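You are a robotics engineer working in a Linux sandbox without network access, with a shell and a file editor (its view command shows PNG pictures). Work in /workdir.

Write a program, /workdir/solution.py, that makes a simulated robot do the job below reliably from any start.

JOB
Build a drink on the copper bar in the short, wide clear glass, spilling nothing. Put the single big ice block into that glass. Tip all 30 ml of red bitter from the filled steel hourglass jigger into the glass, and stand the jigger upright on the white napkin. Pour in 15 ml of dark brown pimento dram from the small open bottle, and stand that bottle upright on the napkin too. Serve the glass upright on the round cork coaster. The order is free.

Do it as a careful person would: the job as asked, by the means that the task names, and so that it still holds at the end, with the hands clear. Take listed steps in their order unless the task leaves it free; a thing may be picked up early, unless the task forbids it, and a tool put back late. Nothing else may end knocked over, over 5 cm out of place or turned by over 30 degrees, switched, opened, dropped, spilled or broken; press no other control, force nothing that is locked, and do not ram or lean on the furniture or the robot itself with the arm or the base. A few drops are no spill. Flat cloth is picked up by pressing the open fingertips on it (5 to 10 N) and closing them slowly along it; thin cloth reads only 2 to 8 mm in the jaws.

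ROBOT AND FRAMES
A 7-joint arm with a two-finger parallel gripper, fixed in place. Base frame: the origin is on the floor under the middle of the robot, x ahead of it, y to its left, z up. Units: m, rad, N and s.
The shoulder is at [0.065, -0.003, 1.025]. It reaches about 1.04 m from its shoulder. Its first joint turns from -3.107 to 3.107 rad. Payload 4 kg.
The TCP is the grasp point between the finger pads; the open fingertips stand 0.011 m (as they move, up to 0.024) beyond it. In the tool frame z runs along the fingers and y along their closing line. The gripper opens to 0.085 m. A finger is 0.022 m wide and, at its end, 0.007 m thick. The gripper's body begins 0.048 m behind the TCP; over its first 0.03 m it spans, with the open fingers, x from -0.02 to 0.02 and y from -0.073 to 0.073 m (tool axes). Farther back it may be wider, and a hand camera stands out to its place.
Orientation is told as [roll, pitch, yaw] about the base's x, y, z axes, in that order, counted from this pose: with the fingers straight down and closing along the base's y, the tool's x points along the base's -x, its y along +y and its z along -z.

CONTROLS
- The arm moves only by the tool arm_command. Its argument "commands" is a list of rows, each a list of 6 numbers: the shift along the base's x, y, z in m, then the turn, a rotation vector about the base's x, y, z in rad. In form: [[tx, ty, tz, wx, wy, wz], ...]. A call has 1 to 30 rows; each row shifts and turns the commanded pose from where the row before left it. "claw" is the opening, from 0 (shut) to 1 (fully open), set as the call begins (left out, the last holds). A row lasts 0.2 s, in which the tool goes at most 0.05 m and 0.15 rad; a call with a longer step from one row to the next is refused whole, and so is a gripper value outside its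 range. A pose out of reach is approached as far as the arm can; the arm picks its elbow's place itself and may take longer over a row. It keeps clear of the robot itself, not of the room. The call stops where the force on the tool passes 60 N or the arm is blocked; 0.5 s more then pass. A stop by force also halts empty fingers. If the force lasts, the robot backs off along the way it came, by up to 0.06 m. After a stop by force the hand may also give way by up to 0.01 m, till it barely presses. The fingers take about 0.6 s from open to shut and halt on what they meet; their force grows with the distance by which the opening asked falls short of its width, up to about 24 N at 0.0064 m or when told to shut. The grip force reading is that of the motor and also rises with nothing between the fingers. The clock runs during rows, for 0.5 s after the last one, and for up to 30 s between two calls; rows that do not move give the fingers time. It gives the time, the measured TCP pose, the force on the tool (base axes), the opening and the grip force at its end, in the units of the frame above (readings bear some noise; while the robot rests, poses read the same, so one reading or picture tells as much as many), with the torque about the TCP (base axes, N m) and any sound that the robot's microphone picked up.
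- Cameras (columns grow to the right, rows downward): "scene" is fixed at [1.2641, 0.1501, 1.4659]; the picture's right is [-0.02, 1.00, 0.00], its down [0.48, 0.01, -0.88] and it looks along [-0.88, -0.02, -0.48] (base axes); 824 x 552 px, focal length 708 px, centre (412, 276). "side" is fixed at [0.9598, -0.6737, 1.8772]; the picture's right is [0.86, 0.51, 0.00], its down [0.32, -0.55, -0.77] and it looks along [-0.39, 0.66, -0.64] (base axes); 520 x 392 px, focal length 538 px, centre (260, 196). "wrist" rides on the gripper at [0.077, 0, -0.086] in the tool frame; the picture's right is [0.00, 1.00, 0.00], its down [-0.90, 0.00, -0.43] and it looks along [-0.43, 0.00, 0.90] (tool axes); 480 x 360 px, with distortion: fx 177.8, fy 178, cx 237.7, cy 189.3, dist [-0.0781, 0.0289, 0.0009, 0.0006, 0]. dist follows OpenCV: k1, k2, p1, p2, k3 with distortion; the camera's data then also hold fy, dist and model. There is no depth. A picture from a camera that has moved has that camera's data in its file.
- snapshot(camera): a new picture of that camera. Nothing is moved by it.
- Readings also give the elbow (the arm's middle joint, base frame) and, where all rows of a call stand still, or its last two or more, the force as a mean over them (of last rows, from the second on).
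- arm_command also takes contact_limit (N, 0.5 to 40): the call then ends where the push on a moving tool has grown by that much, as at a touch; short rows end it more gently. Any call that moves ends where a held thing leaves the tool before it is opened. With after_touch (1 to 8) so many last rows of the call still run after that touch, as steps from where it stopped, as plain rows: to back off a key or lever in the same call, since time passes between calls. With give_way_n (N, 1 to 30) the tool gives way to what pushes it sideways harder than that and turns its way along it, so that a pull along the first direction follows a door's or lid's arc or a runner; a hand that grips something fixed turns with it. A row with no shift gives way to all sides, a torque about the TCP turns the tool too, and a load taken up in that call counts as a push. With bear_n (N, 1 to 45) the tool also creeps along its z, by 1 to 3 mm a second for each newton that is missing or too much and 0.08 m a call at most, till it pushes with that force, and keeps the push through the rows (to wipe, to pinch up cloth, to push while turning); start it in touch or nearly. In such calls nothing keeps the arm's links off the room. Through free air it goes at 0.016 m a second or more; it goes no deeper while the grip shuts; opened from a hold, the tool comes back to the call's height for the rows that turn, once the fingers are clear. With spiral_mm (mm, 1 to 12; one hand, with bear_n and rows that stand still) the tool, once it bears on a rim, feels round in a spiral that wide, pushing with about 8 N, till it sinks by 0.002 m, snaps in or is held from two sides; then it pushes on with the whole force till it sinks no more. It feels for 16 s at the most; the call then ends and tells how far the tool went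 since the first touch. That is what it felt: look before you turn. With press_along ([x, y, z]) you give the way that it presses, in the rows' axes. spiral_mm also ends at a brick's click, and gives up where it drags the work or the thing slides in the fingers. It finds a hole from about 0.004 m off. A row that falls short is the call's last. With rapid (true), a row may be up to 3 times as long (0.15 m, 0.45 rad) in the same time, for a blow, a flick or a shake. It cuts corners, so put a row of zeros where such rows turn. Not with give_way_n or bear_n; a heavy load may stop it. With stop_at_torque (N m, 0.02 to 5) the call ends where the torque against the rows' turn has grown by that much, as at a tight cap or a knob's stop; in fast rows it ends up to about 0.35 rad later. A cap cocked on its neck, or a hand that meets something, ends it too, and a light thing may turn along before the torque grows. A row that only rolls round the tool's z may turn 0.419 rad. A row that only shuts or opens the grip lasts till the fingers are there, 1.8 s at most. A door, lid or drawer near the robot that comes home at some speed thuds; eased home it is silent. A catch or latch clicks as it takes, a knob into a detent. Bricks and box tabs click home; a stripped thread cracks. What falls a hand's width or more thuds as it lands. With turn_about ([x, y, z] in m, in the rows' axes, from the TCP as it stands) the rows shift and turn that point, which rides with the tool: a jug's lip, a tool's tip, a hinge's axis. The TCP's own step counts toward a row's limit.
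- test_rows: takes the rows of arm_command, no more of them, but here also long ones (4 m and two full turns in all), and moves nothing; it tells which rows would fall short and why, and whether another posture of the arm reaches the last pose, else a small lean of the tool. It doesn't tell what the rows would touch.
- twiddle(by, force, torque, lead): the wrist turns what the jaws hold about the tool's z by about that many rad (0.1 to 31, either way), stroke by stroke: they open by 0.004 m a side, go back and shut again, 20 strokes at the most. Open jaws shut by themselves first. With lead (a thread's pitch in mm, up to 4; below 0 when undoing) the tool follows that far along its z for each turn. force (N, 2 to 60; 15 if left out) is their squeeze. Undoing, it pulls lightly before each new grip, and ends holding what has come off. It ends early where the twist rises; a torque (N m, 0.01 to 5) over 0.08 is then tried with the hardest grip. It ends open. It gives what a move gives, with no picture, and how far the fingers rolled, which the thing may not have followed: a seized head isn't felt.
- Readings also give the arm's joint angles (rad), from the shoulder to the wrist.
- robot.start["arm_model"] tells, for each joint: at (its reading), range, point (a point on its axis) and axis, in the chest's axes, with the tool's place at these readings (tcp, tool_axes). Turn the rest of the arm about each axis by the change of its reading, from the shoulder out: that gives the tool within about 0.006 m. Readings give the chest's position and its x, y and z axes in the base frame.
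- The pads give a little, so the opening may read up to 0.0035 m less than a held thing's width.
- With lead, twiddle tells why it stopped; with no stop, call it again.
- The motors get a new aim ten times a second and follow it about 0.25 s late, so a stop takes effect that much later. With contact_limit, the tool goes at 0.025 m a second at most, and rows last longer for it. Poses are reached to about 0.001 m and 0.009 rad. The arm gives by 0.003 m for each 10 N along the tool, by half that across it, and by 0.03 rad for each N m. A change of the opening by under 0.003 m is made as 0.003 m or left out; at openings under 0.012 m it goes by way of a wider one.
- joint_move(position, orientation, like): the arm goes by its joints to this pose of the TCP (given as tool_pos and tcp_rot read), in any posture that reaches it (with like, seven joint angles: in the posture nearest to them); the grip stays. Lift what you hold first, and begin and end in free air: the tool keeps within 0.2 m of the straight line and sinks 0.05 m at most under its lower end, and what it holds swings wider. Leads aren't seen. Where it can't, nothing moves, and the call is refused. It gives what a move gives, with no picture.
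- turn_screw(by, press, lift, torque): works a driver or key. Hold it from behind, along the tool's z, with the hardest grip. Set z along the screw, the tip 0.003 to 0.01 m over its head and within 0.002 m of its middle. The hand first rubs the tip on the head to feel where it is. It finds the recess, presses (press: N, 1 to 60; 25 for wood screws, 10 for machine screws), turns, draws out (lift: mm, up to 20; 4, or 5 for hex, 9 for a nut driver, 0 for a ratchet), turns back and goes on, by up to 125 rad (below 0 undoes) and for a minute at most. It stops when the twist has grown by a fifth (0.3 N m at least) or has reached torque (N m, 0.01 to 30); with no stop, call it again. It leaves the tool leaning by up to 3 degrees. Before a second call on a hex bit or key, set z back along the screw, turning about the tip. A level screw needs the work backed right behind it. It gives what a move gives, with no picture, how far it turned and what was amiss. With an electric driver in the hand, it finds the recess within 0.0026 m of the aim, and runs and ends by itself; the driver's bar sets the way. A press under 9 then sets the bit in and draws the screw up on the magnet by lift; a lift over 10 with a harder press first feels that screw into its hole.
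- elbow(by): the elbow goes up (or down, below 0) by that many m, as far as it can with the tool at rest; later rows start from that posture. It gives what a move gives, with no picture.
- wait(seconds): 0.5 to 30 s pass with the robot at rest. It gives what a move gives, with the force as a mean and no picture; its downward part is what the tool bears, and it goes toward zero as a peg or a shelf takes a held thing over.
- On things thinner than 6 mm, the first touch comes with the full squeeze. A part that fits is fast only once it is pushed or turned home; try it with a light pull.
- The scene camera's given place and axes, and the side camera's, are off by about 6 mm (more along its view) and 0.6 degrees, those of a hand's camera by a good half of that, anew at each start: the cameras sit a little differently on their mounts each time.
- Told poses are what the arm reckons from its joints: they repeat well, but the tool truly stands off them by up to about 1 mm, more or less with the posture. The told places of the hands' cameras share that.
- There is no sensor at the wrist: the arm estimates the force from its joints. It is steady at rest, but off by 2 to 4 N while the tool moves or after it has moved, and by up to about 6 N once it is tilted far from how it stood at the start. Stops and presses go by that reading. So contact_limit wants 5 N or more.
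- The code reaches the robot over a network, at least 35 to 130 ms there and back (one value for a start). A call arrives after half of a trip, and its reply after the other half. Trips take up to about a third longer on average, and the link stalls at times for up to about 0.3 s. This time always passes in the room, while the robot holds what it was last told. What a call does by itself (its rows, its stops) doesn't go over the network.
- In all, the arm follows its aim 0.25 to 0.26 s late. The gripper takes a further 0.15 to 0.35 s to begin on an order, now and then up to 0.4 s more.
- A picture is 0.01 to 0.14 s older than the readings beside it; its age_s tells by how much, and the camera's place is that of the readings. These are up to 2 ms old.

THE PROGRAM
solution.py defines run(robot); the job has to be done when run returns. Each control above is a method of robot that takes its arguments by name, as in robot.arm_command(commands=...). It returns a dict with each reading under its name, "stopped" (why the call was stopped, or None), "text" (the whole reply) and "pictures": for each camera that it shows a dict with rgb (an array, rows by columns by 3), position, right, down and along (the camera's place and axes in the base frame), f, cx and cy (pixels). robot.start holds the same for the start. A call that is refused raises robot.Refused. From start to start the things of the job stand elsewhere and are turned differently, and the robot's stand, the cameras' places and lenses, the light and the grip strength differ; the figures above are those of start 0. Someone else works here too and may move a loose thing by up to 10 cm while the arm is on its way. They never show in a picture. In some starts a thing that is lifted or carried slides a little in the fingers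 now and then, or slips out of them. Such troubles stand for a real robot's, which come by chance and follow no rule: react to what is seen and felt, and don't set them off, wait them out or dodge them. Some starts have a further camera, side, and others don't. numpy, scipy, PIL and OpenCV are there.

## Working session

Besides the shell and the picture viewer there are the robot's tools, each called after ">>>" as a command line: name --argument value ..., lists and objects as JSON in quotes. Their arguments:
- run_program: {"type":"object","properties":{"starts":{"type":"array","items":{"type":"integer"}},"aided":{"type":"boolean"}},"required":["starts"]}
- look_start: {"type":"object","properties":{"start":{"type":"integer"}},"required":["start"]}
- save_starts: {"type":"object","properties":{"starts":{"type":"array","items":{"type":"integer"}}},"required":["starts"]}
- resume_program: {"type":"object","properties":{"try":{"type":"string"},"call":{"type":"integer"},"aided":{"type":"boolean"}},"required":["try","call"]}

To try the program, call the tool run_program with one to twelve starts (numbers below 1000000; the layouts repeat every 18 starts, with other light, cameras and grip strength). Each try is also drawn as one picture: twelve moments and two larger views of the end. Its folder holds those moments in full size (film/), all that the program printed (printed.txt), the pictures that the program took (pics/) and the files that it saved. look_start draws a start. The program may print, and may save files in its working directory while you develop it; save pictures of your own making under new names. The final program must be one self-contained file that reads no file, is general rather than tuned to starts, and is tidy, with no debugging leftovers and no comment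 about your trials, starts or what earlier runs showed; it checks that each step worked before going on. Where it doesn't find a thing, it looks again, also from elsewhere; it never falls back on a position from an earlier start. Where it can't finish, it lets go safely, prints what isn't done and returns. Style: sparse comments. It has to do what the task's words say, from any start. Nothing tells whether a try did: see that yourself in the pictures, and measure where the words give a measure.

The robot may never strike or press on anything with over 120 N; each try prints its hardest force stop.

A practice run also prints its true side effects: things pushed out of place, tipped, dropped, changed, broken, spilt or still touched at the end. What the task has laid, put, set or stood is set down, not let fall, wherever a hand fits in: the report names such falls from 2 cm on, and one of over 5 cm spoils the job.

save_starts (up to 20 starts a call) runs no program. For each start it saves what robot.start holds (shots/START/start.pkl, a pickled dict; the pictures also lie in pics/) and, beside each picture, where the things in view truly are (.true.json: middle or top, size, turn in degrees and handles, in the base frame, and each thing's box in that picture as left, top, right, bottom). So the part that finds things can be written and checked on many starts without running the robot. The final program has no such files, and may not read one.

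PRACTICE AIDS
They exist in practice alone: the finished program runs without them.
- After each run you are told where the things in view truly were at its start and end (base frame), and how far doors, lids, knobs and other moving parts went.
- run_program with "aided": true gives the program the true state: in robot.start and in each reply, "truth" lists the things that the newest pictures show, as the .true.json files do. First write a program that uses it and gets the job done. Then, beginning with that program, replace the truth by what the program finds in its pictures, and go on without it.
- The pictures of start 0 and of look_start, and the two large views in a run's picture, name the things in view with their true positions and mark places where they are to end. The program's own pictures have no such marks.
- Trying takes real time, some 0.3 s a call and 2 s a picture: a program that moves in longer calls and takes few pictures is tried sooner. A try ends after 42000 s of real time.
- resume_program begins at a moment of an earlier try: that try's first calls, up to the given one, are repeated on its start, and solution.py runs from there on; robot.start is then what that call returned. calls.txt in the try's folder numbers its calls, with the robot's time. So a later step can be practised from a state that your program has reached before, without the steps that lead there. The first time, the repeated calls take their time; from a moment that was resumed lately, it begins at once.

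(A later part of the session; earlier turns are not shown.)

```bash
cd /workdir; cat src/f_job.py
```

```text
# ---------------------------------------------------------------- the job

# 15 ml are too little to close into a film; they lie in patches on about this part of the glass's floor.
DRAM_COVER = 0.43
ENOUGH = 0.37

# pitches and rolls are (cost, degrees). The fingers' last way to the thing is reach along them and rise down.
Grip = namedtuple("Grip", "height back pitches opening release reach rise width")
# The lip stays back from the glass's middle; stay keeps the foot away while the thing is still upright.
Spout = namedtuple("Spout", "back stay rolls least most")


def polar(r, az, z, pitch, aside=0):
    return pose(np.r_[COLUMN[:2], BAR + z] + r * heading(rad(az)), aim(rad(az + aside), rad(pitch)))


HIGH_VIEWS = ([polar(0.335, az, 0.395, 28) for az in (65, 45, 22, 0, -22, -45)]
              + [polar(0.505, az, 0.385, 24) for az in (-35, -17, 0, 17, 35, 52)]
              + [polar(0.685, az, 0.395, 42) for az in (42, 28, 10, -10, -30)]
              + [polar(0.425, az, 0.385, 50, -70) for az in (-30, -5, 20)]
              + [polar(0.425, az, 0.385, 50, 70) for az in (45, 20, -5)])
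LOW_VIEWS = ([polar(0.365, az, 0.265, 25) for az in (-22, 0, 22, 45)]
             + [polar(0.565, az, 0.255, 14) for az in (25, 5, -15)]
             + [polar(0.485, az, 0.255, 0, 120) for az in (-10, 10, 30)]
             + [polar(0.485, az, 0.255, 0, -120) for az in (30, 10, -10)])


def views_round(xy):
    out = outward(xy)
    pitch = np.interp(norm(xy - COLUMN[:2]), (0.45, 0.7), (15, 38))
    return [pose(np.r_[xy, BAR + 0.265] + ahead * heading(out) + aside * heading(out + np.pi / 2), aim(out, rad(pitch)))
            for ahead, aside in ((-0.11, 0), (-0.05, 0.1), (0.03, 0.04), (0.0, -0.03), (-0.05, -0.1))]


def disc(at, radius, z):
    points = lattice(span(radius, 0.001), span(radius, 0.001), [z])
    return place(at, points[norm(points[:, :2], axis=1) <= radius])


def redness(colour):
    return 1 - colour[1] / max(colour[0], 1)


class Job:
    def __init__(self, robot):
        self.arm = Arm(robot)
        self.coaster = Thing("coaster", [(0, 50), (6, 50)], 0.3)
        self.napkin = Thing("napkin", [(0, 100), (6, 100)], 0.25, square=True)
        self.glass = Thing("glass", [(0, 37), (83, 38.5)], 0.16, rim=37.2, lines=True,
                           grip=Grip(0.06, 0, ((0, 0), (0.15, 15)), OPEN, OPEN, 0.02, 0.03, 0.075))
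        self.bottle = Thing("bottle", [(0, 41), (97, 41), (110, 38), (120, 33), (130, 26), (140, 19), (150, 14), (156, 13), (190, 13)],
                            0.22, rim=12, sides=True, grip=Grip(0.068, 0.004, ((0, 77), (0.25, 70)), OPEN, OPEN, 0.02, 0.075, 0.079),
                            spout=Spout(-0.006, 0.186, ((0, -42), (0, 42)), 28, 98))
        self.jigger = Thing("jigger", [(0, 19), (48, 10.5), (123, 20.5)], 0.22, sides=True,
                            grip=Grip(0.05, 0, ((0, 56), (0.05, 66)), 0.065, 0.065, 0.035, 0.02, 0.023),
                            spout=Spout(0.012, 0.072, ((0, 0), (0.03, -45), (0.03, 45), (0.08, -90), (0.08, 90)), 0, 108))
        self.ice = Thing("ice block", [(0, 23), (62, 23)], 0.3, square=True,
                         grip=Grip(0.058, 0, ((0, 0), (0.2, 10), (0.6, 20)), 0.07, 0.05, 0.0, 0.05, 0.045))
        self.things = [self.coaster, self.napkin, self.glass, self.bottle, self.jigger, self.ice]
        self.planner = Planner(self.arm.chain, self.things[2:])
        self.held = self.hold = self.first_hold = self.first_width = self.cork = None
        self.poured, self.flow_tilt = set(), 0

    # ------------------------------------------------------------ where things are

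    def stands_on(self, thing, base, at=None):
        at = thing.at if at is None else at
        if at is None or base.at is None:
            return False
        local = np.abs(place(np.linalg.inv(base.at), at[None, :3, 3])[0, :2])
        return (local.max() if base.square else norm(local)) < base.radius - thing.profile[0, 1] - 0.003

    def level(self, thing, at):
        """The height of what is under a thing at this pose."""
        if thing is self.ice and self.stands_on(thing, self.glass, at):
            return self.glass.at[2, 3] + GLASS_FLOOR
        flats = [base for base in (self.coaster, self.napkin) if thing.grip and self.stands_on(thing, base, at)]
        return BAR + sum(base.height for base in flats[:1])

    def likeness(self, thing, at, views):
        """A weight for the colour at a pose: glass and coaster are light, the filled jigger is red inside."""
        if thing is self.jigger and thing not in self.poured:
            points, weigh = disc(at, 0.008, 0.1), lambda colour: (redness(colour) - 0.15) / 0.25
        elif thing in (self.glass, self.coaster) and not self.poured:
            points, weigh = disc(at, 0.025, thing.height / 3), lambda colour: (colour[0] - 50) / 100
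        else:
            return 1
        steep = sorted(views, key=lambda view: norm(view.camera[:2, 3] - at[:2, 3]) / (view.camera[2, 3] - points[0, 2]))
        colours = [colour for colour in (view.colour(points) for view in steep[:8]) if colour is not None]
        return np.clip(weigh(np.median(colours[:4], 0)), 0.5, 1) if colours else 0.5

    def seek(self, thing, views, patch):
        """Sets the thing's pose from several views, or None if it isn't in the patch."""
        def rank(candidate):
            score, at = candidate
            stays = thing.at is not None and norm(at[:2, 3] - thing.xy) < 0.01
            return score * self.likeness(thing, at, views) * (1 + 0.3 * stays)

        feet = [BAR] if not thing.grip else [BAR, BAR + 0.006] + [BAR + 0.006 + GLASS_FLOOR] * (thing is self.ice)
        found = [candidate for foot in feet for candidate in patch.candidates(views, thing, foot)]
        score, at = max(((rank(candidate), candidate[1]) for candidate in found), key=first, default=(0, None))
        if score > thing.least:
            at[2, 3] = self.level(thing, at)
            thing.at = refined([view for view in views if norm(view.camera[:2, 3] - at[:2, 3]) < 0.25] or views, thing, at)
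        else:
            thing.at = None

    def looks_from(self, poses):
        return [self.arm.look() for goal in poses if self.swing(goal)]

    def survey(self):
        """Looks over the whole bar, from high up and then, where there is room, from lower down."""
        bar, flats = Patch([0.18, -0.72], [1.0, 0.72]), [self.coaster, self.napkin]
        views = []
        for poses in (HIGH_VIEWS, LOW_VIEWS):
            views += self.looks_from(poses)
            for thing in flats:
                self.seek(thing, views, bar)
            calibrate(self.arm.lens, views, [thing for thing in flats if thing.at is not None])
            for view in views:
                view.fields = {}
            rims = bar.rims(views)
            self.planner.clutter = clutter_posts(rims)
        for thing in self.things[2:]:
            self.seek(thing, views, bar)
        for thing in self.things:
            if thing.at is not None:
                rims = rims[~thing.explains(rims)]
        self.planner.clutter = clutter_posts(rims)

    def locate(self, *things):
        """Looks for the things round where they were, and over the whole bar if one isn't there."""
        views, places = [], []
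        for thing in things:
            if thing.at is not None:
                if all(norm(thing.xy - xy) > 0.08 for xy in places):
                    views += self.looks_from(views_round(thing.xy))
                    places.append(thing.xy)
                if views:
                    self.seek(thing, views, Patch(thing.xy - thing.radius - 0.16, thing.xy + thing.radius + 0.16))
        if any(thing.at is None for thing in things):
            self.survey()

    def past_load(self, view):
        if self.held not in (None, self.glass):
            view.hide(self.held, view.tool @ np.linalg.inv(self.hold))
        return view

    def look(self):
        """A picture without what the hand holds; on the way it tells how that sits between the fingers."""
        view = self.arm.look()
        if self.held is self.jigger:
            holds, x = slid(self.first_hold, np.arange(-0.012, 0.003, 0.002), rad(span(21, 1.5)))
            score = agreement(view, self.jigger, view.tool @ np.linalg.inv(holds))[0]
            if score.max() > 0.45:
                self.hold = slid(self.first_hold, [0], [x[score.argmax(), 1]])[0][0]
        return self.past_load(view)

    def watch_bottle(self):
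        """A bottle that slides down stays between the fingers, so only its shoulder and width tell of it."""
        view = self.arm.look()
        holds, x = slid(self.first_hold, np.arange(-0.06, 0.005, 0.002), [0])
        score = agreement(view, self.bottle, view.tool @ np.linalg.inv(holds), True)[0]
        far = x[:, 0] < -0.017
        if score[~far].max() < 0.8 * score[far].max() or self.arm.width < self.first_width - 0.002 and score[~far].max() < 0.25:
            self.hold = holds[far][score[far].argmax()]
            raise Mishap("the bottle has slid in the fingers")

    def in_sight(self, thing, tool):
        """The part of the thing's top edge that a picture from this pose would show."""
        view = self.past_load(View(self.arm.lens, None, tool, self.arm.width))
        return sample(view.free, drawn(view, thing, thing.at[None], False)[0]).mean()

    def confirm(self, thing):
        """Checks in one picture that the thing is still at its place, and corrects that if enough of it shows."""
        view = self.look()
        eye = view.camera[:2, 3]
        for other in {self.bottle, self.jigger} - {thing, self.held}:
            if other.at is not None and norm(other.xy - eye) < norm(thing.xy - eye) + thing.radius:
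                view.hide(other, other.at)
        view.free[ndimage.binary_erosion(view.rgb.min(-1) > 245, iterations=3)] = 0
        poses = nudged(thing.at, lattice(span(0.006, 0.001), span(0.006, 0.001), rad(span(4 * thing.square, 1))))
        score, seen = agreement(view, thing, poses, True)
        best = score.argmax()
        least = 0.185 * 0.6 ** sum(norm(xy - thing.xy) < 0.008 for xy in thing.doubted)
        if seen[best] > 0.3 and score[best] < least:
            thing.doubted.append(thing.xy)
            raise Mishap(f"the {thing.name} is not where it was", thing)
        if seen[best] > 0.6 and score[best] > thing.least + 0.05:
            thing.at = refined([view], thing, poses[best], True)

    # ------------------------------------------------------------ moves

    def swing(self, goal, like=None):
        """Takes the empty hand to a high pose by a clear way; False if there is none."""
        arm, planner = self.arm, self.planner

        def direct(goal, like):
            postures = arm.chain.postures([goal])[1] if like is None else like[None]
            costs = 0.2 * np.abs(postures - arm.q).sum(1) - 3 * np.minimum(arm.chain.slack(postures), 0.3) + 3 * (postures[:, 5] < 0)
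            return any(planner.joint_gap(arm.q, q, arm.width) > 0.015 and arm.swing(goal, q, 0 if like is None else 2)
                       for q in postures[np.argsort(costs)])

        if hand_gap(goal[None], arm.width, planner.posts()) < 0.015:
            return False
        if like is None and not len(arm.chain.postures([goal])[1]):
            return False
        return direct(goal, like) or any(direct(polar(0.42, np.degrees(outward(T[:2, 3])), 0.42, 35), None) and direct(goal, like)
                                         for T in (arm.tool, goal))

    def gripped(self):
        return self.held is not None and -0.007 < self.arm.width - self.held.grip.width < 0.005

    def check_hold(self):
        if not self.gripped():
            raise Mishap(f"the {self.held.name} is not in the hand as it should be")

    def take(self, thing, route):
        """Picks the thing up, and returns the legs of the route that remain."""
        if not route:
            raise Mishap(f"there is no clear way for the {thing.name}", *self.things)
        if not self.swing(route.legs[0].keys[0], route.first):
            self.planner.shun(route.first)
            raise Mishap(f"the arm finds no way to the {thing.name}")
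        (top, near, before), (_, grasp) = (np.linalg.inv(thing.at) @ np.array(leg.keys) for leg in route.legs[:2])
        self.arm.grip(thing.grip.opening)
        self.confirm(thing)
        for keys in (resample([top, near], 9, 9, parts=2)[:1], [near, before]):
            self.arm.glide(thing.at @ keys)
            self.confirm(thing)
        self.arm.glide(thing.at @ [before], 0.01)
        self.held = thing
        self.hold = self.first_hold = route.hold
        self.arm.glide(thing.at @ [grasp], 0.006, contact_limit=10)
        self.arm.grip(0)
        self.first_width = self.arm.width
        self.check_hold()
        return route.legs[2:]

    def plan_on(self, stage, righted=1.0):
        """Legs that take the held thing from here through the stage, making up for that part of its slip; or None."""
        slip = righted * difference(self.first_hold, self.hold)
        hold = pose(self.first_hold[:3, 3] + slip[:3], turn(slip[3:]) @ self.first_hold[:3, :3])
        here = Route(0, hold, [Leg([self.arm.aimed], self.arm.width, None)], self.arm.q, self.arm.q)
        route = self.planner.onward(self.held, [here], [stage])
        return route and route.legs[1:]

    def carry(self, keys, towards=None):
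        """Carries the held thing, and checks what it goes towards as late as that is well in sight."""
        last = len(keys) - np.argmax([min(self.in_sight(towards, key), 0.4) for key in keys[::-1]]) if towards else 0
        for part in filter(len, (keys[:last], keys[last:])):
            for stretch in np.array_split(part, (len(part) + 1) // 2 if self.held is self.bottle else 1):
                self.arm.glide(stretch, 0.025, 0.08)
                self.check_hold()
                if self.held is self.bottle:
                    self.watch_bottle()
            if towards:
                self.confirm(towards)

    def lower(self, goal):
        """Lowers the held thing until it bears, and tells how far above the goal; a high touch is tried again."""
        arm = self.arm
        arm.glide([pose(np.r_[goal[:2, 3], arm.aimed[2, 3]], goal[:3, :3])], 0.01)
        for _ in range(6):
            before = arm.tool[2, 3]
            stopped = arm.send(resample([arm.aimed, shifted(goal, -0.004 * UP)], 0.004, 0.1)[:30], contact_limit=6)
            self.check_hold()
            if stopped and "left the tool" in stopped:
                raise Mishap(stopped)
            if arm.tool[2, 3] < goal[2, 3] + 0.003 or stopped and before - arm.tool[2, 3] < 0.003:
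                break
        return arm.tool[2, 3] - goal[2, 3]

    def release(self, up=None):
        """Opens the hand and backs it off; given the way up, takes it and checks that the thing stands."""
        arm, thing = self.arm, self.held
        at = arm.tool @ np.linalg.inv(self.hold)
        arm.grip(thing.grip.release)
        thing.at, self.held = pose(np.r_[at[:2, 3], self.level(thing, at)], turn(np.arctan2(at[1, 0], at[0, 0]) * UP)), None
        arm.send(resample([arm.aimed, backed_off(arm.aimed, thing.grip)], 0.012, 0.1, ease=2))
        if up:
            arm.glide(up.keys[1:])
            self.confirm(thing)

    def stand(self, carry, down, up, base=None):
        """Carries the held thing to its spot, which goes with the base as that is seen, and sets it down."""
        planned = base and base.xy
        self.carry(carry.keys, base)
        if self.lower(shifted(down.keys[-1], np.r_[base.xy - planned, 0] if base else 0)) > 0.03:
            raise Mishap(f"something is in the way of the {self.held.name}", *self.things)
        self.release(up)

    def let_go(self):
        """Stands what is still held where it came from, or else where it is, and lifts the hand clear."""
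        arm, thing = self.arm, self.held
        try:
            if self.gripped() and (arm.tool @ np.linalg.inv(self.hold))[2, 3] > BAR + 0.018:
                legs = self.plan_on(self.planner.standing(thing, [(0, thing.at[:3, 3])]))
                if legs:
                    return self.stand(*legs)
        except Mishap as mishap:
            print(f"While putting back: {mishap}.")
        with contextlib.suppress(Mishap):
            if self.gripped():
                self.lower(shifted(arm.aimed, (BAR + thing.grip.height - arm.aimed[2, 3]) * UP))
        if self.held:
            self.release()
        posts = self.planner.posts()
        ways = [(cost, [Leg(keys, arm.width, posts)]) for cost, keys in ways_up(arm.aimed, arm.width)]
        routes = self.planner.followed([(Route(cost, None, [], arm.q, arm.q), legs) for cost, legs in safest(ways, 4) or ways])
        arm.send(resample((routes[0].legs if routes else ways[0][1])[0].keys, 0.025, 0.1, ease=2)[:30])
        arm.grip(OPEN)

    # ------------------------------------------------------------ steps

    def serve(self):
        stage = self.planner.standing(self.glass, [(0, np.r_[self.coaster.xy, BAR + self.coaster.height])])
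        self.stand(*self.take(self.glass, self.planner.pick_up(self.glass, [stage])), self.coaster)

    def empty(self, thing, pour):
        """Pours from the thing and stands it on the napkin; with no way to pour from here, only the latter."""
        napkin, planner = self.napkin, self.planner
        reach = napkin.radius - thing.profile[0, 1] - 0.018
        feet = place(napkin.at, lattice(span(reach, reach), span(reach, reach), [napkin.height]))
        ranges = norm(feet[:, :2] - COLUMN[:2], axis=1)
        costs = 2 * (ranges.max() - ranges) if thing is self.bottle else 0.5 * norm(feet[:, :2] - napkin.xy, axis=1)
        standing = planner.standing(thing, list(zip(costs, feet)))
        route = thing not in self.poured and planner.pick_up(thing, [planner.tipping(thing, self.glass), standing])
        legs = self.take(thing, route or not self.stands_on(thing, napkin) and planner.pick_up(thing, [standing]))
        if route:
            self.carry(legs[0].keys, self.glass)
            try:
                pour(legs[1].curve)
            finally:
                self.tilt(legs[1].curve, thing.spout.least)
            legs = self.plan_on(standing) or self.plan_on(standing, 0.5) or legs[-3:]
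        self.stand(*legs, napkin)

    def tilt(self, curve, end, swing=0.1):
        start = np.degrees(np.arccos(min(1, (self.arm.aimed @ np.linalg.inv(self.hold))[2, 2])))
        self.arm.glide([curve(self.hold, tilt) for tilt in np.linspace(start, end, 24)], 0.03, swing)
        self.check_hold()

    def bitter_left(self):
        inside = self.arm.tool @ np.linalg.inv(self.hold)
        colour = self.arm.look().colour(disc(inside, 0.004, 0.1) + 0.008 * inside[:3, 0])
        return colour is not None and redness(colour) > 0.48

    def tip_bitter(self, curve):
        self.tilt(curve, 35, 0.07)
        self.confirm(self.glass)
        for further in (0, 8):
            self.tilt(curve, self.jigger.spout.most + further, 0.07)
            self.arm.rows([], 6)
            self.tilt(curve, 0)
            self.look()
            if not self.bitter_left():
                return self.poured.add(self.jigger)
        raise Mishap("bitter stays in the jigger")

    def floor_tones(self):
        """Log colours of the cork seen through the glass's floor, without the glare."""
        view = self.look()
        uv = view.project(disc(self.glass.at, 0.03, GLASS_FLOOR))
        colours = sample(view.rgb, uv)[sample(view.free, uv) > 0.99]
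        return np.log(colours[colours.min(1) < 200] + 4.0)

    def covered(self):
        """The part of the glass's floor that is under dram: redder than the cork, or, where deep, far darker."""
        red, green, _ = (self.floor_tones() - self.cork).T
        return max(np.mean(green - red < -0.2), np.mean(green < -0.9) - 0.15)

    def inspect(self, curve):
        """The cover with the bottle tilted back and the whole floor in sight; the patches wander, so a mean."""
        self.tilt(curve, 68)
        seen = []
        while len(seen) < 3 or len(seen) < 7 and abs(np.mean(seen) - ENOUGH) < 0.08:
            self.arm.rows([], 1)
            seen.append(self.covered())
        return np.mean(seen)

    def trickle(self, curve):
        """Tilts on by small steps, with rests once it runs, until the strip of floor in sight is partly covered."""
        self.flow_tilt, rested = 76, 0
        self.tilt(curve, self.flow_tilt, 0.05)
        seen = [0, self.covered()]
        while seen[-1] < DRAM_COVER and np.mean(seen[-2:]) < 0.65 * DRAM_COVER:
            if max(seen) > 0.025 and rested < 3:
                self.arm.rows([], 1)
                rested += 1
            elif self.flow_tilt < self.bottle.spout.most:
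                self.flow_tilt, rested = self.flow_tilt + max(0.35, (86 - self.flow_tilt) / 4), 0
                self.arm.rows([curve(self.hold, self.flow_tilt)])
            else:
                raise Mishap("the dram does not run")
            seen.append(self.covered())

    def measure_dram(self, curve):
        """Pours most of the dram while watching, and tops it up by short nods of the bottle."""
        self.tilt(curve, 45, 0.08)
        self.confirm(self.glass)
        if self.cork is None:
            self.tilt(curve, 68, 0.08)
            self.cork, covered = np.median(self.floor_tones(), 0), 0
        else:
            covered, self.flow_tilt = self.inspect(curve), self.flow_tilt - 1.5
        if covered < 0.1:
            self.trickle(curve)
            covered = self.inspect(curve)
        while covered < ENOUGH:
            if self.flow_tilt > self.bottle.spout.most:
                raise Mishap("too little dram came")
            self.tilt(curve, self.flow_tilt - 4, 0.05)
            self.tilt(curve, self.flow_tilt, 0.017)
            self.arm.rows([], int(np.clip((DRAM_COVER - covered) / 0.035, 1, 8)))
            before, covered = covered, self.inspect(curve)
            self.flow_tilt += 0.3 * (covered < before + 0.04)
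        self.poured.add(self.bottle)

    def add_ice(self):
        """The block fits with a millimetre or two to spare: where it meets the rim, it is lifted and tried aside."""
        arm, glass, planned = self.arm, self.glass, self.glass.xy
        carry, over, sink, up = self.take(self.ice, self.planner.pick_up(self.ice, [self.planner.sinking(self.ice, glass)]))
        self.carry(carry.keys + over.keys[:2], glass)
        for aside in ((0, 0), (2.5, 0), (-2.5, 0), (0, 2), (0, -2), (5, 0), (-5, 0)):
            shift = np.r_[glass.xy - planned, 0] + sink.keys[0][:3, :2] @ (np.array(aside) + [1.2, 0]) / 1000
            above, goal = (shifted(key, shift) for key in sink.keys)
            near, within = shifted(above, -0.022 * UP), shifted(above, -0.04 * UP)
            arm.glide([above], 0.025)
            self.confirm(glass)
            arm.glide([near], 0.008)
            stopped = arm.send([*resample([near, within], 0.002, 0.1), *resample([within, goal], 0.004, 0.1)], contact_limit=6)
            self.check_hold()
            if not stopped or arm.tool[2, 3] < goal[2, 3] + 0.008:
                return self.release(up)
            arm.glide([above], 0.012)
            self.carry(over.keys[1:2], glass)
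        raise Mishap("the ice block does not go into the glass", glass)

    def open_steps(self):
        """What is still to do, as its wording, the things it needs and the step."""
        steps = [("the glass on the coaster", self.glass, self.coaster, True, self.serve),
                 ("15 ml of dram in the glass and its bottle on the napkin", self.bottle, self.napkin, self.bottle in self.poured,
                  lambda: self.empty(self.bottle, self.measure_dram)),
                 ("the red bitter in the glass and the jigger on the napkin", self.jigger, self.napkin, self.jigger in self.poured,
                  lambda: self.empty(self.jigger, self.tip_bitter)),
                 ("the ice block in the glass", self.ice, self.glass, True, self.add_ice)]
        return [(words, (base, self.glass, thing), step) for words, thing, base, poured, step in steps
                if not (poured and self.stands_on(thing, base))]

    def run(self):
        failures, doubtful, checked = Counter(), (), False
        while max(failures.values(), default=0) < 6:
            words = "looking"
            try:
                steps = self.open_steps()
                if doubtful:
                    self.locate(*doubtful)
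                    doubtful = ()
                elif steps:
                    (words, needs, step), checked = steps[0], False
                    missing = [thing for thing in needs if thing.at is None]
                    if missing:
                        failures[words] += 1
                        doubtful = missing
                    else:
                        step()
                elif checked:
                    break
                else:
                    doubtful, checked = self.things, True
            except (Mishap, self.arm.robot.Refused) as mishap:
                print(f"At {words}: {mishap}.")
                failures[words] += 1
                if isinstance(mishap, Blocked):
                    self.planner.shun(self.arm.q)
                doubtful = [thing for thing in self.things if thing is self.held or thing in getattr(mishap, "things", ())]
                self.let_go()
        undone = [words for words, _, _ in self.open_steps()]
        print("Not done: " + "; ".join(undone) + "." if undone else "The drink is built and served.")


def run(robot):
    Job(robot).run()
```

```bash
cd /workdir; cat src/a_head.py src/d_plan.py src/e_arm.py
```

```text
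"""Builds the drink: glass onto the coaster, pimento dram, red bitter, ice."""
import contextlib
import functools
import operator
from collections import Counter, namedtuple

import cv2
import numpy as np
from scipy import fft, ndimage
from scipy.spatial.transform import Rotation

rad = np.radians
norm = np.linalg.norm
first = operator.itemgetter(0)
UP = np.array([0.0, 0.0, 1.0])


# ---------------------------------------------------------------- planning

OPEN = 0.085
CARRY = 0.042
CLEAR = 0.225
COLUMN = [0.06, 0.0, 0.06, 1.1]

# A leg's keys are tool poses. The hand has to keep off its posts, the load (spheres) off load_posts.
Leg = namedtuple("Leg", "keys opening posts load load_posts curve", defaults=(None, None, None))
Route = namedtuple("Route", "cost hold legs first last")


def outward(point):
    return np.arctan2(point[1] - COLUMN[1], point[0] - COLUMN[0])


@functools.lru_cache(None)
def hand_spheres(opening):
    """The gripper, its cameras and the wrist in the tool frame, as rows of x, y, z and radius."""
    y, ahead = opening / 2, 0.013 * (1 - (opening / OPEN) ** 2)
    side = np.array([(x, y + 0.004, z + ahead, 0.007) for x in (-0.005, 0.005) for z in (0.005, -0.008, -0.021)] + [
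        (0, y + 0.008, ahead - 0.04, 0.016), (0, 0.035 + 0.48 * y, -0.065, 0.018), (0, 0.033 + 0.45 * y, -0.09, 0.018),
        (0, 0.014, -0.07, 0.022), (-0.043, 0.008, -0.095, 0.018), (-0.043, 0.008, -0.112, 0.018),
        (0.065, 0.028, -0.155, 0.02)])
    middle = [(0.082, 0, -0.097, 0.019), (0.06, 0, -0.11, 0.018), (0.065, 0, -0.155, 0.02), (0, 0, -0.11, 0.038)]
    wrist = [(0, 0, z, 0.046) for z in (-0.16, -0.2, -0.24, -0.28, -0.32)]
    return np.concatenate([side, side * [1, -1, 1, 1], middle, wrist])


def load_spheres(thing, hold, sag=0.025):
    """A held thing in the tool frame, with room below it in case it slides."""
    profile, around = thing.girth, np.exp(2j * np.pi * np.arange(8) / 8)
    rows = [(c.real, c.imag, z, 0.007) for z in (0.007 - sag, 0.007, thing.height - 0.007)
            for c in around * (np.interp(z, *profile.T) - 0.006)]
    heights = np.arange(profile[0, 1], thing.height - profile[-1, 1], 0.025)
    rows = np.array(rows + [(0, 0, z, np.interp(z, *profile.T)) for z in heights])
    return np.c_[place(np.linalg.inv(hold), rows[:, :3]), rows[:, 3]]


def gaps(centres, radii, posts):
    """Distance from sets of spheres to each upright cylinder, given as a row of x, y, radius and top."""
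    centres, posts = centres.astype(np.float32)[..., None], posts.astype(np.float32)
    side = np.sqrt((centres[..., 0, :] - posts[:, 0]) ** 2 + (centres[..., 1, :] - posts[:, 1]) ** 2) - posts[:, 2]
    over = centres[..., 2, :] - posts[:, 3]
    apart = np.sqrt(np.maximum(side, 0) ** 2 + np.maximum(over, 0) ** 2) + np.minimum(np.maximum(side, over), 0)
    return (apart - np.float32(radii).reshape(-1, 1)).min(-2)


def hand_gap(path, opening, posts):
    hand = hand_spheres(round(opening, 3))
    centres = place(path, hand[:, :3])
    return min(gaps(centres, hand[:, 3], posts).min(), 2 * ((centres[..., 2] - hand[:, 3]).min() - BAR))


def risk(clearance):
    return np.where(clearance > 0.001, np.exp(-np.maximum(clearance, 0) / 0.01), np.inf)


def leg_risk(legs):
    total = 0
    for leg in legs:
        path = np.concatenate([leg.keys[:1], resample(leg.keys, 0.015, 0.1)])
        clearance = hand_gap(path, leg.opening, leg.posts)
        if leg.load is not None and clearance > 0:
            apart = gaps(place(path, leg.load[:, :3]), leg.load[:, 3], leg.load_posts)
            touching = 0 if leg.curve else np.maximum(0, 0.006 - apart[0])
            clearance = min(clearance, (apart + touching).min())
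        total += float(risk(clearance))
        if np.isinf(total):
            break
    return total


def safest(options, count):
    """The best few of (cost, legs), with their risk added to the cost."""
    best = []
    for cost, legs in sorted(options, key=first):
        if np.isinf(cost) or len(best) == count and cost >= best[-1][0]:
            break
        best = sorted(best + [(cost + leg_risk(legs), legs)], key=first)[:count]
    return [option for option in best if np.isfinite(option[0])]


def cheapest_way(toll, start, end):
    """The cells of the cheapest way through a grid of tolls."""
    total = np.full(toll.shape, 1e9)
    for _ in range(sum(toll.shape) + 10):
        total[end] = 0
        total = np.minimum(total, ndimage.minimum_filter(total, 3, mode="nearest") + toll)
    cells, moves = [np.array(start)], lattice(*[(0, 1, -1)] * toll.ndim)
    while total[tuple(cells[-1])] > 0:
        around = np.clip(cells[-1] + moves, 0, np.array(toll.shape) - 1)
        cells.append(around[total[tuple(around.T)].argmin()])
    return np.array(cells)


def clutter_posts(rims):
    """Cylinders round what the rims belong to; a small rim high over a faint wide one is a bottle's cap."""
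    score, _, _, radius, height = rims.T
    bodies = rims[(score < 0.42) & (radius > 0.027) & (radius < 0.047) & (height > 0.06) & (height < 0.2)]
    posts = []
    for score, x, y, radius, height in rims:
        body = bodies[norm(bodies[:, 1:3] - [x, y], axis=1) < 0.009, 0].max(initial=0)
        if 0.035 < height < 0.22 and score > 0.2:
            posts.append([x, y, max(radius + 0.002, 0.03 * (height > 0.15)), BAR + height + 0.005])
        elif height >= 0.22 and 0.013 < radius < 0.019 and score + 0.25 * body > 0.175 and (body or score > 0.2):
            posts.append([x, y, 0.044, BAR + height + 0.02])
    return np.array(posts).reshape(-1, 4)


def backed_off(T, grip):
    return shifted(T, grip.rise * UP - grip.reach * T[:3, 2])


def ways_up(T, opening):
    """Key poses that lift the empty hand clear of everything on the bar, with their costs."""
    hand, out, ways = hand_spheres(round(opening, 3)), outward(T[:2, 3]), []
    for cost, lean, pull in ((0, 0, 0), (0.03, 22, 0), (0.05, 0, 0.08), (0.06, 22, 0.08)):
        top = pose(T[:3, 3] - pull * heading(out), turn(rad(lean) * heading(out - np.pi / 2)) @ T[:3, :3])
        rise = max(0.02, BAR + CLEAR - (place(top, hand[:, :3])[:, 2] - hand[:, 3]).min())
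        ways.append((cost, [T, shifted(T, 0.02 * UP), shifted(top, rise * UP)]))
    return ways


def pouring(thing, glass, az, roll, hold, tilt):
    """Tool pose with the thing tilted by degrees towards az, rolled about its axis, and its lip nearing the glass."""
    (height, lip), tilt = thing.profile[-1], rad(tilt)
    upto = min(tilt, np.pi / 2)
    back = thing.spout.back + max(0, thing.spout.stay - height * np.sin(upto) - lip * np.cos(upto))
    z = np.linspace(0, height, 60)
    r = np.interp(z, *thing.profile.T) - lip
    ahead = (z - height) * np.sin(tilt) + r * np.cos(tilt) - back
    above = (z - height) * np.cos(tilt) - r * np.sin(tilt)
    over_rim = glass.at[2, 3] + glass.height + 0.007 - above - 3 * np.maximum(0, -glass.radius - 0.007 - ahead)
    level = max(over_rim.max(), BAR + CARRY - above.min())
    axes = turn(az * UP) @ turn([0, tilt, 0])
    return pose(np.r_[glass.xy, level] - heading(az) * back - axes @ [lip, 0, height], axes @ turn(roll * UP)) @ hold


class Planner:
    """Chooses among ways of moving by their clearance and by the arm's freedom along them."""

    def __init__(self, chain, things):
        self.chain, self.things = chain, things
        self.clutter, self.shunned = np.zeros((0, 4)), np.zeros((0, 7))

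    def posts(self, *spare):
        standing = [thing for thing in self.things if thing not in spare and thing.at is not None]
        return np.concatenate([self.clutter, [COLUMN]] + [thing.posts(thing.at) for thing in standing])

    def shun(self, q):
        """Makes routes dearer that come near a posture which the arm could not take or leave."""
        self.shunned = np.vstack([self.shunned, q])

    def forearm_gap(self, Q):
        points = self.chain.forward(Q.reshape(-1, 7))[1]
        centres = np.stack([points[:, 5] + part * (points[:, 3] - points[:, 5]) for part in (0.17, 0.34)], 1)
        return gaps(centres, 0.05, self.posts()).reshape(Q.shape[:-2] + (-1,)).min(-1)

    def joint_gap(self, a, b, opening):
        Q = np.linspace(a, b, 25)
        return min(hand_gap(self.chain.forward(Q)[0], opening, self.posts()), self.forearm_gap(Q))

    def followed(self, trials):
        """Of routes with further legs, those that the arm can follow, the best first."""
        if not trials:
            return []
        paths = [resample([key for leg in legs for key in leg.keys], 0.04, 0.15) for _, legs in trials]
        Q, freedom = self.chain.follow(np.array([route.last for route, _ in trials]), paths)
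        extra = np.where(freedom > 0.03, 0.6 * np.exp(-np.abs(freedom) / 0.07), np.inf) + risk(self.forearm_gap(Q))
        extra += 1.5 * (np.abs(Q[:, :, None] - self.shunned).max(-1) < 0.3).any(1).sum(1)
        return sorted([route._replace(cost=route.cost + more, legs=route.legs + legs, last=q[-1])
                       for (route, legs), more, q in zip(trials, extra, Q) if np.isfinite(more)], key=first)

    def begun(self, errands, hold):
        """Routes through the errands, given as (cost, legs), from each posture that serves."""
        if not errands:
            return []
        index, postures = self.chain.postures([legs[0].keys[0] for _, legs in errands])
        return self.followed([(Route(errands[i][0], hold, [], q, q), errands[i][1]) for i, q in zip(index, postures)])

    def carry(self, thing, hold, start, goal):
        """A leg and its cost that take a held thing between two tool poses: low, and round things if it can."""
        def raised(T):
            return shifted(T, max(0, BAR + CARRY - (T @ np.linalg.inv(hold))[2, 3]) * UP)

        load, posts = load_spheres(thing, hold), self.posts(thing)
        near = gaps(place(start, load[:, :3]), load[:, 3], posts)
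        away = np.r_[start[:2, 3] - posts[near.argmin(), :2], 0]
        loose = shifted(start, 0.008 * UP + away / norm(away) * np.clip(0.012 - near.min(), 0, 0.012))
        line = np.concatenate([[raised(loose)], resample([raised(loose), raised(goal)], 0.02, 0.1, parts=3)])
        aside = np.cross(UP, goal[:3, 3] - start[:3, 3] + 1e-6)
        bulge, rise = np.meshgrid(span(0.175, 0.025), np.arange(0, 0.19, 0.025), indexing="ij")
        shifts = bulge[..., None] * aside / norm(aside) + rise[..., None] * UP
        spheres = np.concatenate([hand_spheres(thing.grip.width), load])
        close = posts[norm(posts[:, None, :2] - line[:, :2, 3], axis=-1).min(1) < 0.45]
        clearance = gaps(place(line, spheres[:, :3])[:, None, None] + shifts[:, :, None], spheres[:, 3], close).min(-1)
        stretch = norm(place(line, self.chain.wrist[None])[:, None] + shifts - self.chain.points[1], axis=-1)
        toll = (0.02 + 0.5 * np.exp(-np.maximum(clearance, -0.03) / 0.012) + 0.5 * rise + 0.02 * (rise > 0) + 0.05 * np.abs(bulge)
                + 30 * np.maximum(0, np.maximum(0.265 - stretch, stretch - 0.715)))
        middle = len(bulge) // 2
        cells = cheapest_way(toll, (0, middle, 0), (len(line) - 1, middle, 0))
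        along = ndimage.gaussian_filter1d(cells[:, 0] * 1.0, 0.8, mode="nearest")
        smooth = ndimage.gaussian_filter1d(shifts[cells[:, 1], cells[:, 2]], 0.8, axis=0, mode="nearest")
        keys = [shifted(line[int(i)], shift + (i % 1) * (line[1, :3, 3] - line[0, :3, 3])) for i, shift in zip(along, smooth)]
        for key, i in zip(keys, along):
            key[:3, :3] = turn((i % 1) * difference(line[0], line[1])[3:]) @ key[:3, :3]
        leg = Leg([start, loose, line[0], *keys[1:-1], line[-1], goal], thing.grip.width, posts, load, posts)
        top = smooth[:, 2].max()
        return leg_risk([leg]) + 3 * top + 0.2 * (top > 0.005) + 0.01 * len(cells), leg

    def onward(self, thing, routes, stages):
        """The best of the routes after all stages; a stage lists errands for a hold, and the thing is carried to them."""
        known, best = {}, []
        for breadth in (8, 24):
            reached = varied(routes, 2 * breadth)
            for stage in stages:
                trials = []
                for route in reached:
                    tool, key = route.legs[-1].keys[-1], (stage, route.hold.tobytes())
                    if key not in known:
                        known[key] = varied(self.begun(stage(route.hold), route.hold), 999, 1)
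                    ways = [difference(tool, errand.legs[0].keys[0]) for errand in known[key]]
                    costs = [errand.cost + 0.05 * norm(way[3:]) + 0.1 * norm(way[:3]) for errand, way in zip(known[key], ways)]
                    for i in np.argsort(costs)[:breadth]:
                        legs = known[key][i].legs
                        trip = (tool.tobytes(), legs[0].keys[0].tobytes())
                        if trip not in known:
                            known[trip] = self.carry(thing, route.hold, tool, legs[0].keys[0])
                        cost, carry = known[trip]
                        trials += [(route._replace(cost=route.cost + costs[i] + cost), [carry] + legs)] * int(np.isfinite(cost))
                reached = varied(self.followed(trials), 2 * breadth)
            best = sorted(best + reached[:1], key=first)
            if best and best[0].cost < 2.6:
                break
        return best[0] if best else None

    def pick_up(self, thing, stages):
        """A route from high up: a leg down to the thing, one that puts the fingers round it, and the stages."""
        grip, routes, posts, others = thing.grip, [], self.posts(), self.posts(thing)
        for cost, hold in thing.holds():
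            errands = []
            for yaw in thing.yaws(thing.at, 48):
                grasp = nudged(thing.at, [0, 0, yaw])[0] @ hold
                before = backed_off(grasp, grip)
                errands += safest([(cost + more, [Leg(keys[::-1], grip.opening, posts), Leg([before, grasp], grip.opening, others)])
                                   for more, keys in ways_up(before, grip.opening)], 4)
            routes += [route._replace(cost=route.cost + 0.3 * (route.first[5] < 0)) for route in self.begun(errands, hold)]
        return self.onward(thing, sorted(routes, key=first), stages)

    def standing(self, thing, spots):
        """A stage that stands the thing on one of the spots, given as (cost, foot), and lifts the hand off."""
        def errands(hold):
            grip, others, found = thing.grip, self.posts(thing), []
            for cost, foot in spots:
                for yaw in thing.yaws(pose(foot), 12):
                    goal = pose(foot, turn(yaw * UP)) @ hold
                    back = backed_off(goal, grip)
                    down = Leg([shifted(goal, (CARRY - 0.006) * UP), goal], grip.release, others, load_spheres(thing, hold), others)
                    posts = np.concatenate([others, thing.posts(pose(foot))])
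                    cost_down = cost + leg_risk([down, Leg([goal, back], grip.release, others)])
                    ups = [(cost_down + more, [Leg(keys, grip.release, posts)]) for more, keys in ways_up(back, grip.release)]
                    found += [(total, [down] + up) for total, up in safest(ups, 2)]
            return found

        return errands

    def tipping(self, thing, glass):
        """A stage that tilts the thing over the glass and back."""
        def errands(hold):
            posts, far, load, found = self.posts(thing), self.posts(thing, glass), load_spheres(thing, hold), []
            for cost, roll in thing.spout.rolls:
                for hand in outward(glass.xy) + rad(span(120, 7.5)):
                    curve = functools.partial(pouring, thing, glass, hand - rad(roll), rad(roll))
                    keys = [curve(hold, tilt) for tilt in np.linspace(thing.spout.least, thing.spout.most, 8)]
                    leg = Leg(keys, thing.grip.width, posts, load, far, curve)
                    found += [(total, [leg._replace(keys=keys + keys[-2::-1])]) for total, _ in safest([(cost, [leg])], 1)]
            return found

        return errands

    def sinking(self, thing, glass):
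        """A stage that lifts the thing beside the glass, best with the camera over it, and sinks it up to the fingers."""
        def errands(hold):
            grip, posts, far, found = thing.grip, self.posts(thing), self.posts(thing, glass), []
            for yaw in outward(glass.xy) + rad(span(165, 30)):
                over = pose(glass.at[:3, 3] + (glass.height + 0.032) * UP, turn(yaw * UP)) @ hold
                goal = shifted(over, -(grip.height + 0.032 - 0.02) * UP)
                out = backed_off(goal, grip)
                up = safest([(more, [Leg(keys, grip.release, posts)]) for more, keys in ways_up(out, grip.release)[::3]], 2)
                for side in rad(span(120, 60)):
                    beside = shifted(over, -0.09 * heading(yaw + side))
                    low = shifted(beside, (BAR + CARRY - glass.at[2, 3] - glass.height - 0.032) * UP)
                    legs = [Leg([low, beside, over], grip.width, posts, load_spheres(thing, hold), posts),
                            Leg([over, goal], grip.release, far)]
                    cost = leg_risk(legs) + 0.2 * abs(side)
                    found += [(cost + more, legs + leg) for more, leg in up if np.isfinite(cost)]
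            return found

        return errands


def varied(routes, count, each=2):
    """The first routes, with only a few for any one pair of poses at which their last legs begin and end."""
    seen, kept = Counter(), []
    for route in routes:
        key = route.legs[-1].keys[0].tobytes() + route.legs[-1].keys[-1].tobytes() + route.legs[0].keys[-1].tobytes()
        seen[key] += 1
        if seen[key] <= each and len(kept) < count:
            kept.append(route)
    return kept


# ---------------------------------------------------------------- the arm

DOWN = np.diag([-1.0, 1.0, -1.0])


class Mishap(Exception):
    """A step did not go as planned; things names what has to be looked for again."""

    def __init__(self, what, *things):
        super().__init__(what)
        self.things = things


class Blocked(Mishap):
    """The arm was stopped on its way."""


class Arm:
    def __init__(self, robot):
        self.robot, self.chain = robot, Chain(robot.start)
        self.read(robot.start)
        self.aimed = self.tool
        self.lens = Lens(robot.start["pictures"]["wrist"], self.tool)

    def read(self, reply):
        self.tool = pose(reply["tool_pos"], Rotation.from_euler("xyz", reply["tcp_rot"]).as_matrix() @ DOWN)
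        self.q, self.width = np.array(reply["joint angles"]), reply["width"]
        return reply.get("stopped")

    def send(self, poses, still=0, **options):
        """One call through the poses; returns why it ended early, if it did."""
        path = np.array([self.aimed, *poses])
        rows = difference(path[:-1], path[1:]).tolist() if len(path) > 1 else []
        stopped = self.read(self.robot.arm_command(commands=rows + [[0.0] * 6] * still, **options))
        miss = difference(path[-1], self.tool)
        if not stopped and (norm(miss[:3]) > 0.012 or norm(miss[3:]) > 0.08):
            stopped = "the arm fell short"
        self.aimed = self.tool if stopped else path[-1]
        return stopped

    def rows(self, poses, still=0, **options):
        stopped = self.send(poses, still, **options)
        if stopped:
            raise (Mishap if "left the tool" in stopped else Blocked)(stopped)

    def glide(self, keys, step=0.03, swing=0.1, **options):
        """Moves through the key poses, easing in and out of each call."""
        path = resample([self.aimed, *keys], step / 2, swing / 2)
        for part in np.array_split(path, len(path) // 46 + 1):
            self.rows(resample([self.aimed, *part], step, swing, ease=2), **options)

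    def swing(self, goal, like, splits=0):
        """A move by the joints, in halves if it is refused whole; False if that fails too."""
        orientation = Rotation.from_matrix(goal[:3, :3] @ DOWN).as_euler("xyz")
        try:
            reply = self.robot.joint_move(position=goal[:3, 3].tolist(), orientation=orientation.tolist(), like=like.tolist())
        except self.robot.Refused:
            half = (self.q + like) / 2
            return splits > 0 and all(self.swing(T, q, splits - 1) for T, q in ((self.chain.forward(half[None])[0][0], half), (goal, like)))
        stopped = self.read(reply)
        self.aimed = self.tool if stopped else goal
        if stopped:
            raise Mishap(stopped)
        self.rows([], 1)
        return True

    def grip(self, opening):
        self.send([], 3, claw=min(1.0, opening / OPEN))

    def look(self):
        return View(self.lens, self.robot.snapshot(camera="wrist")["pictures"]["wrist"]["rgb"], self.tool, self.width)
```

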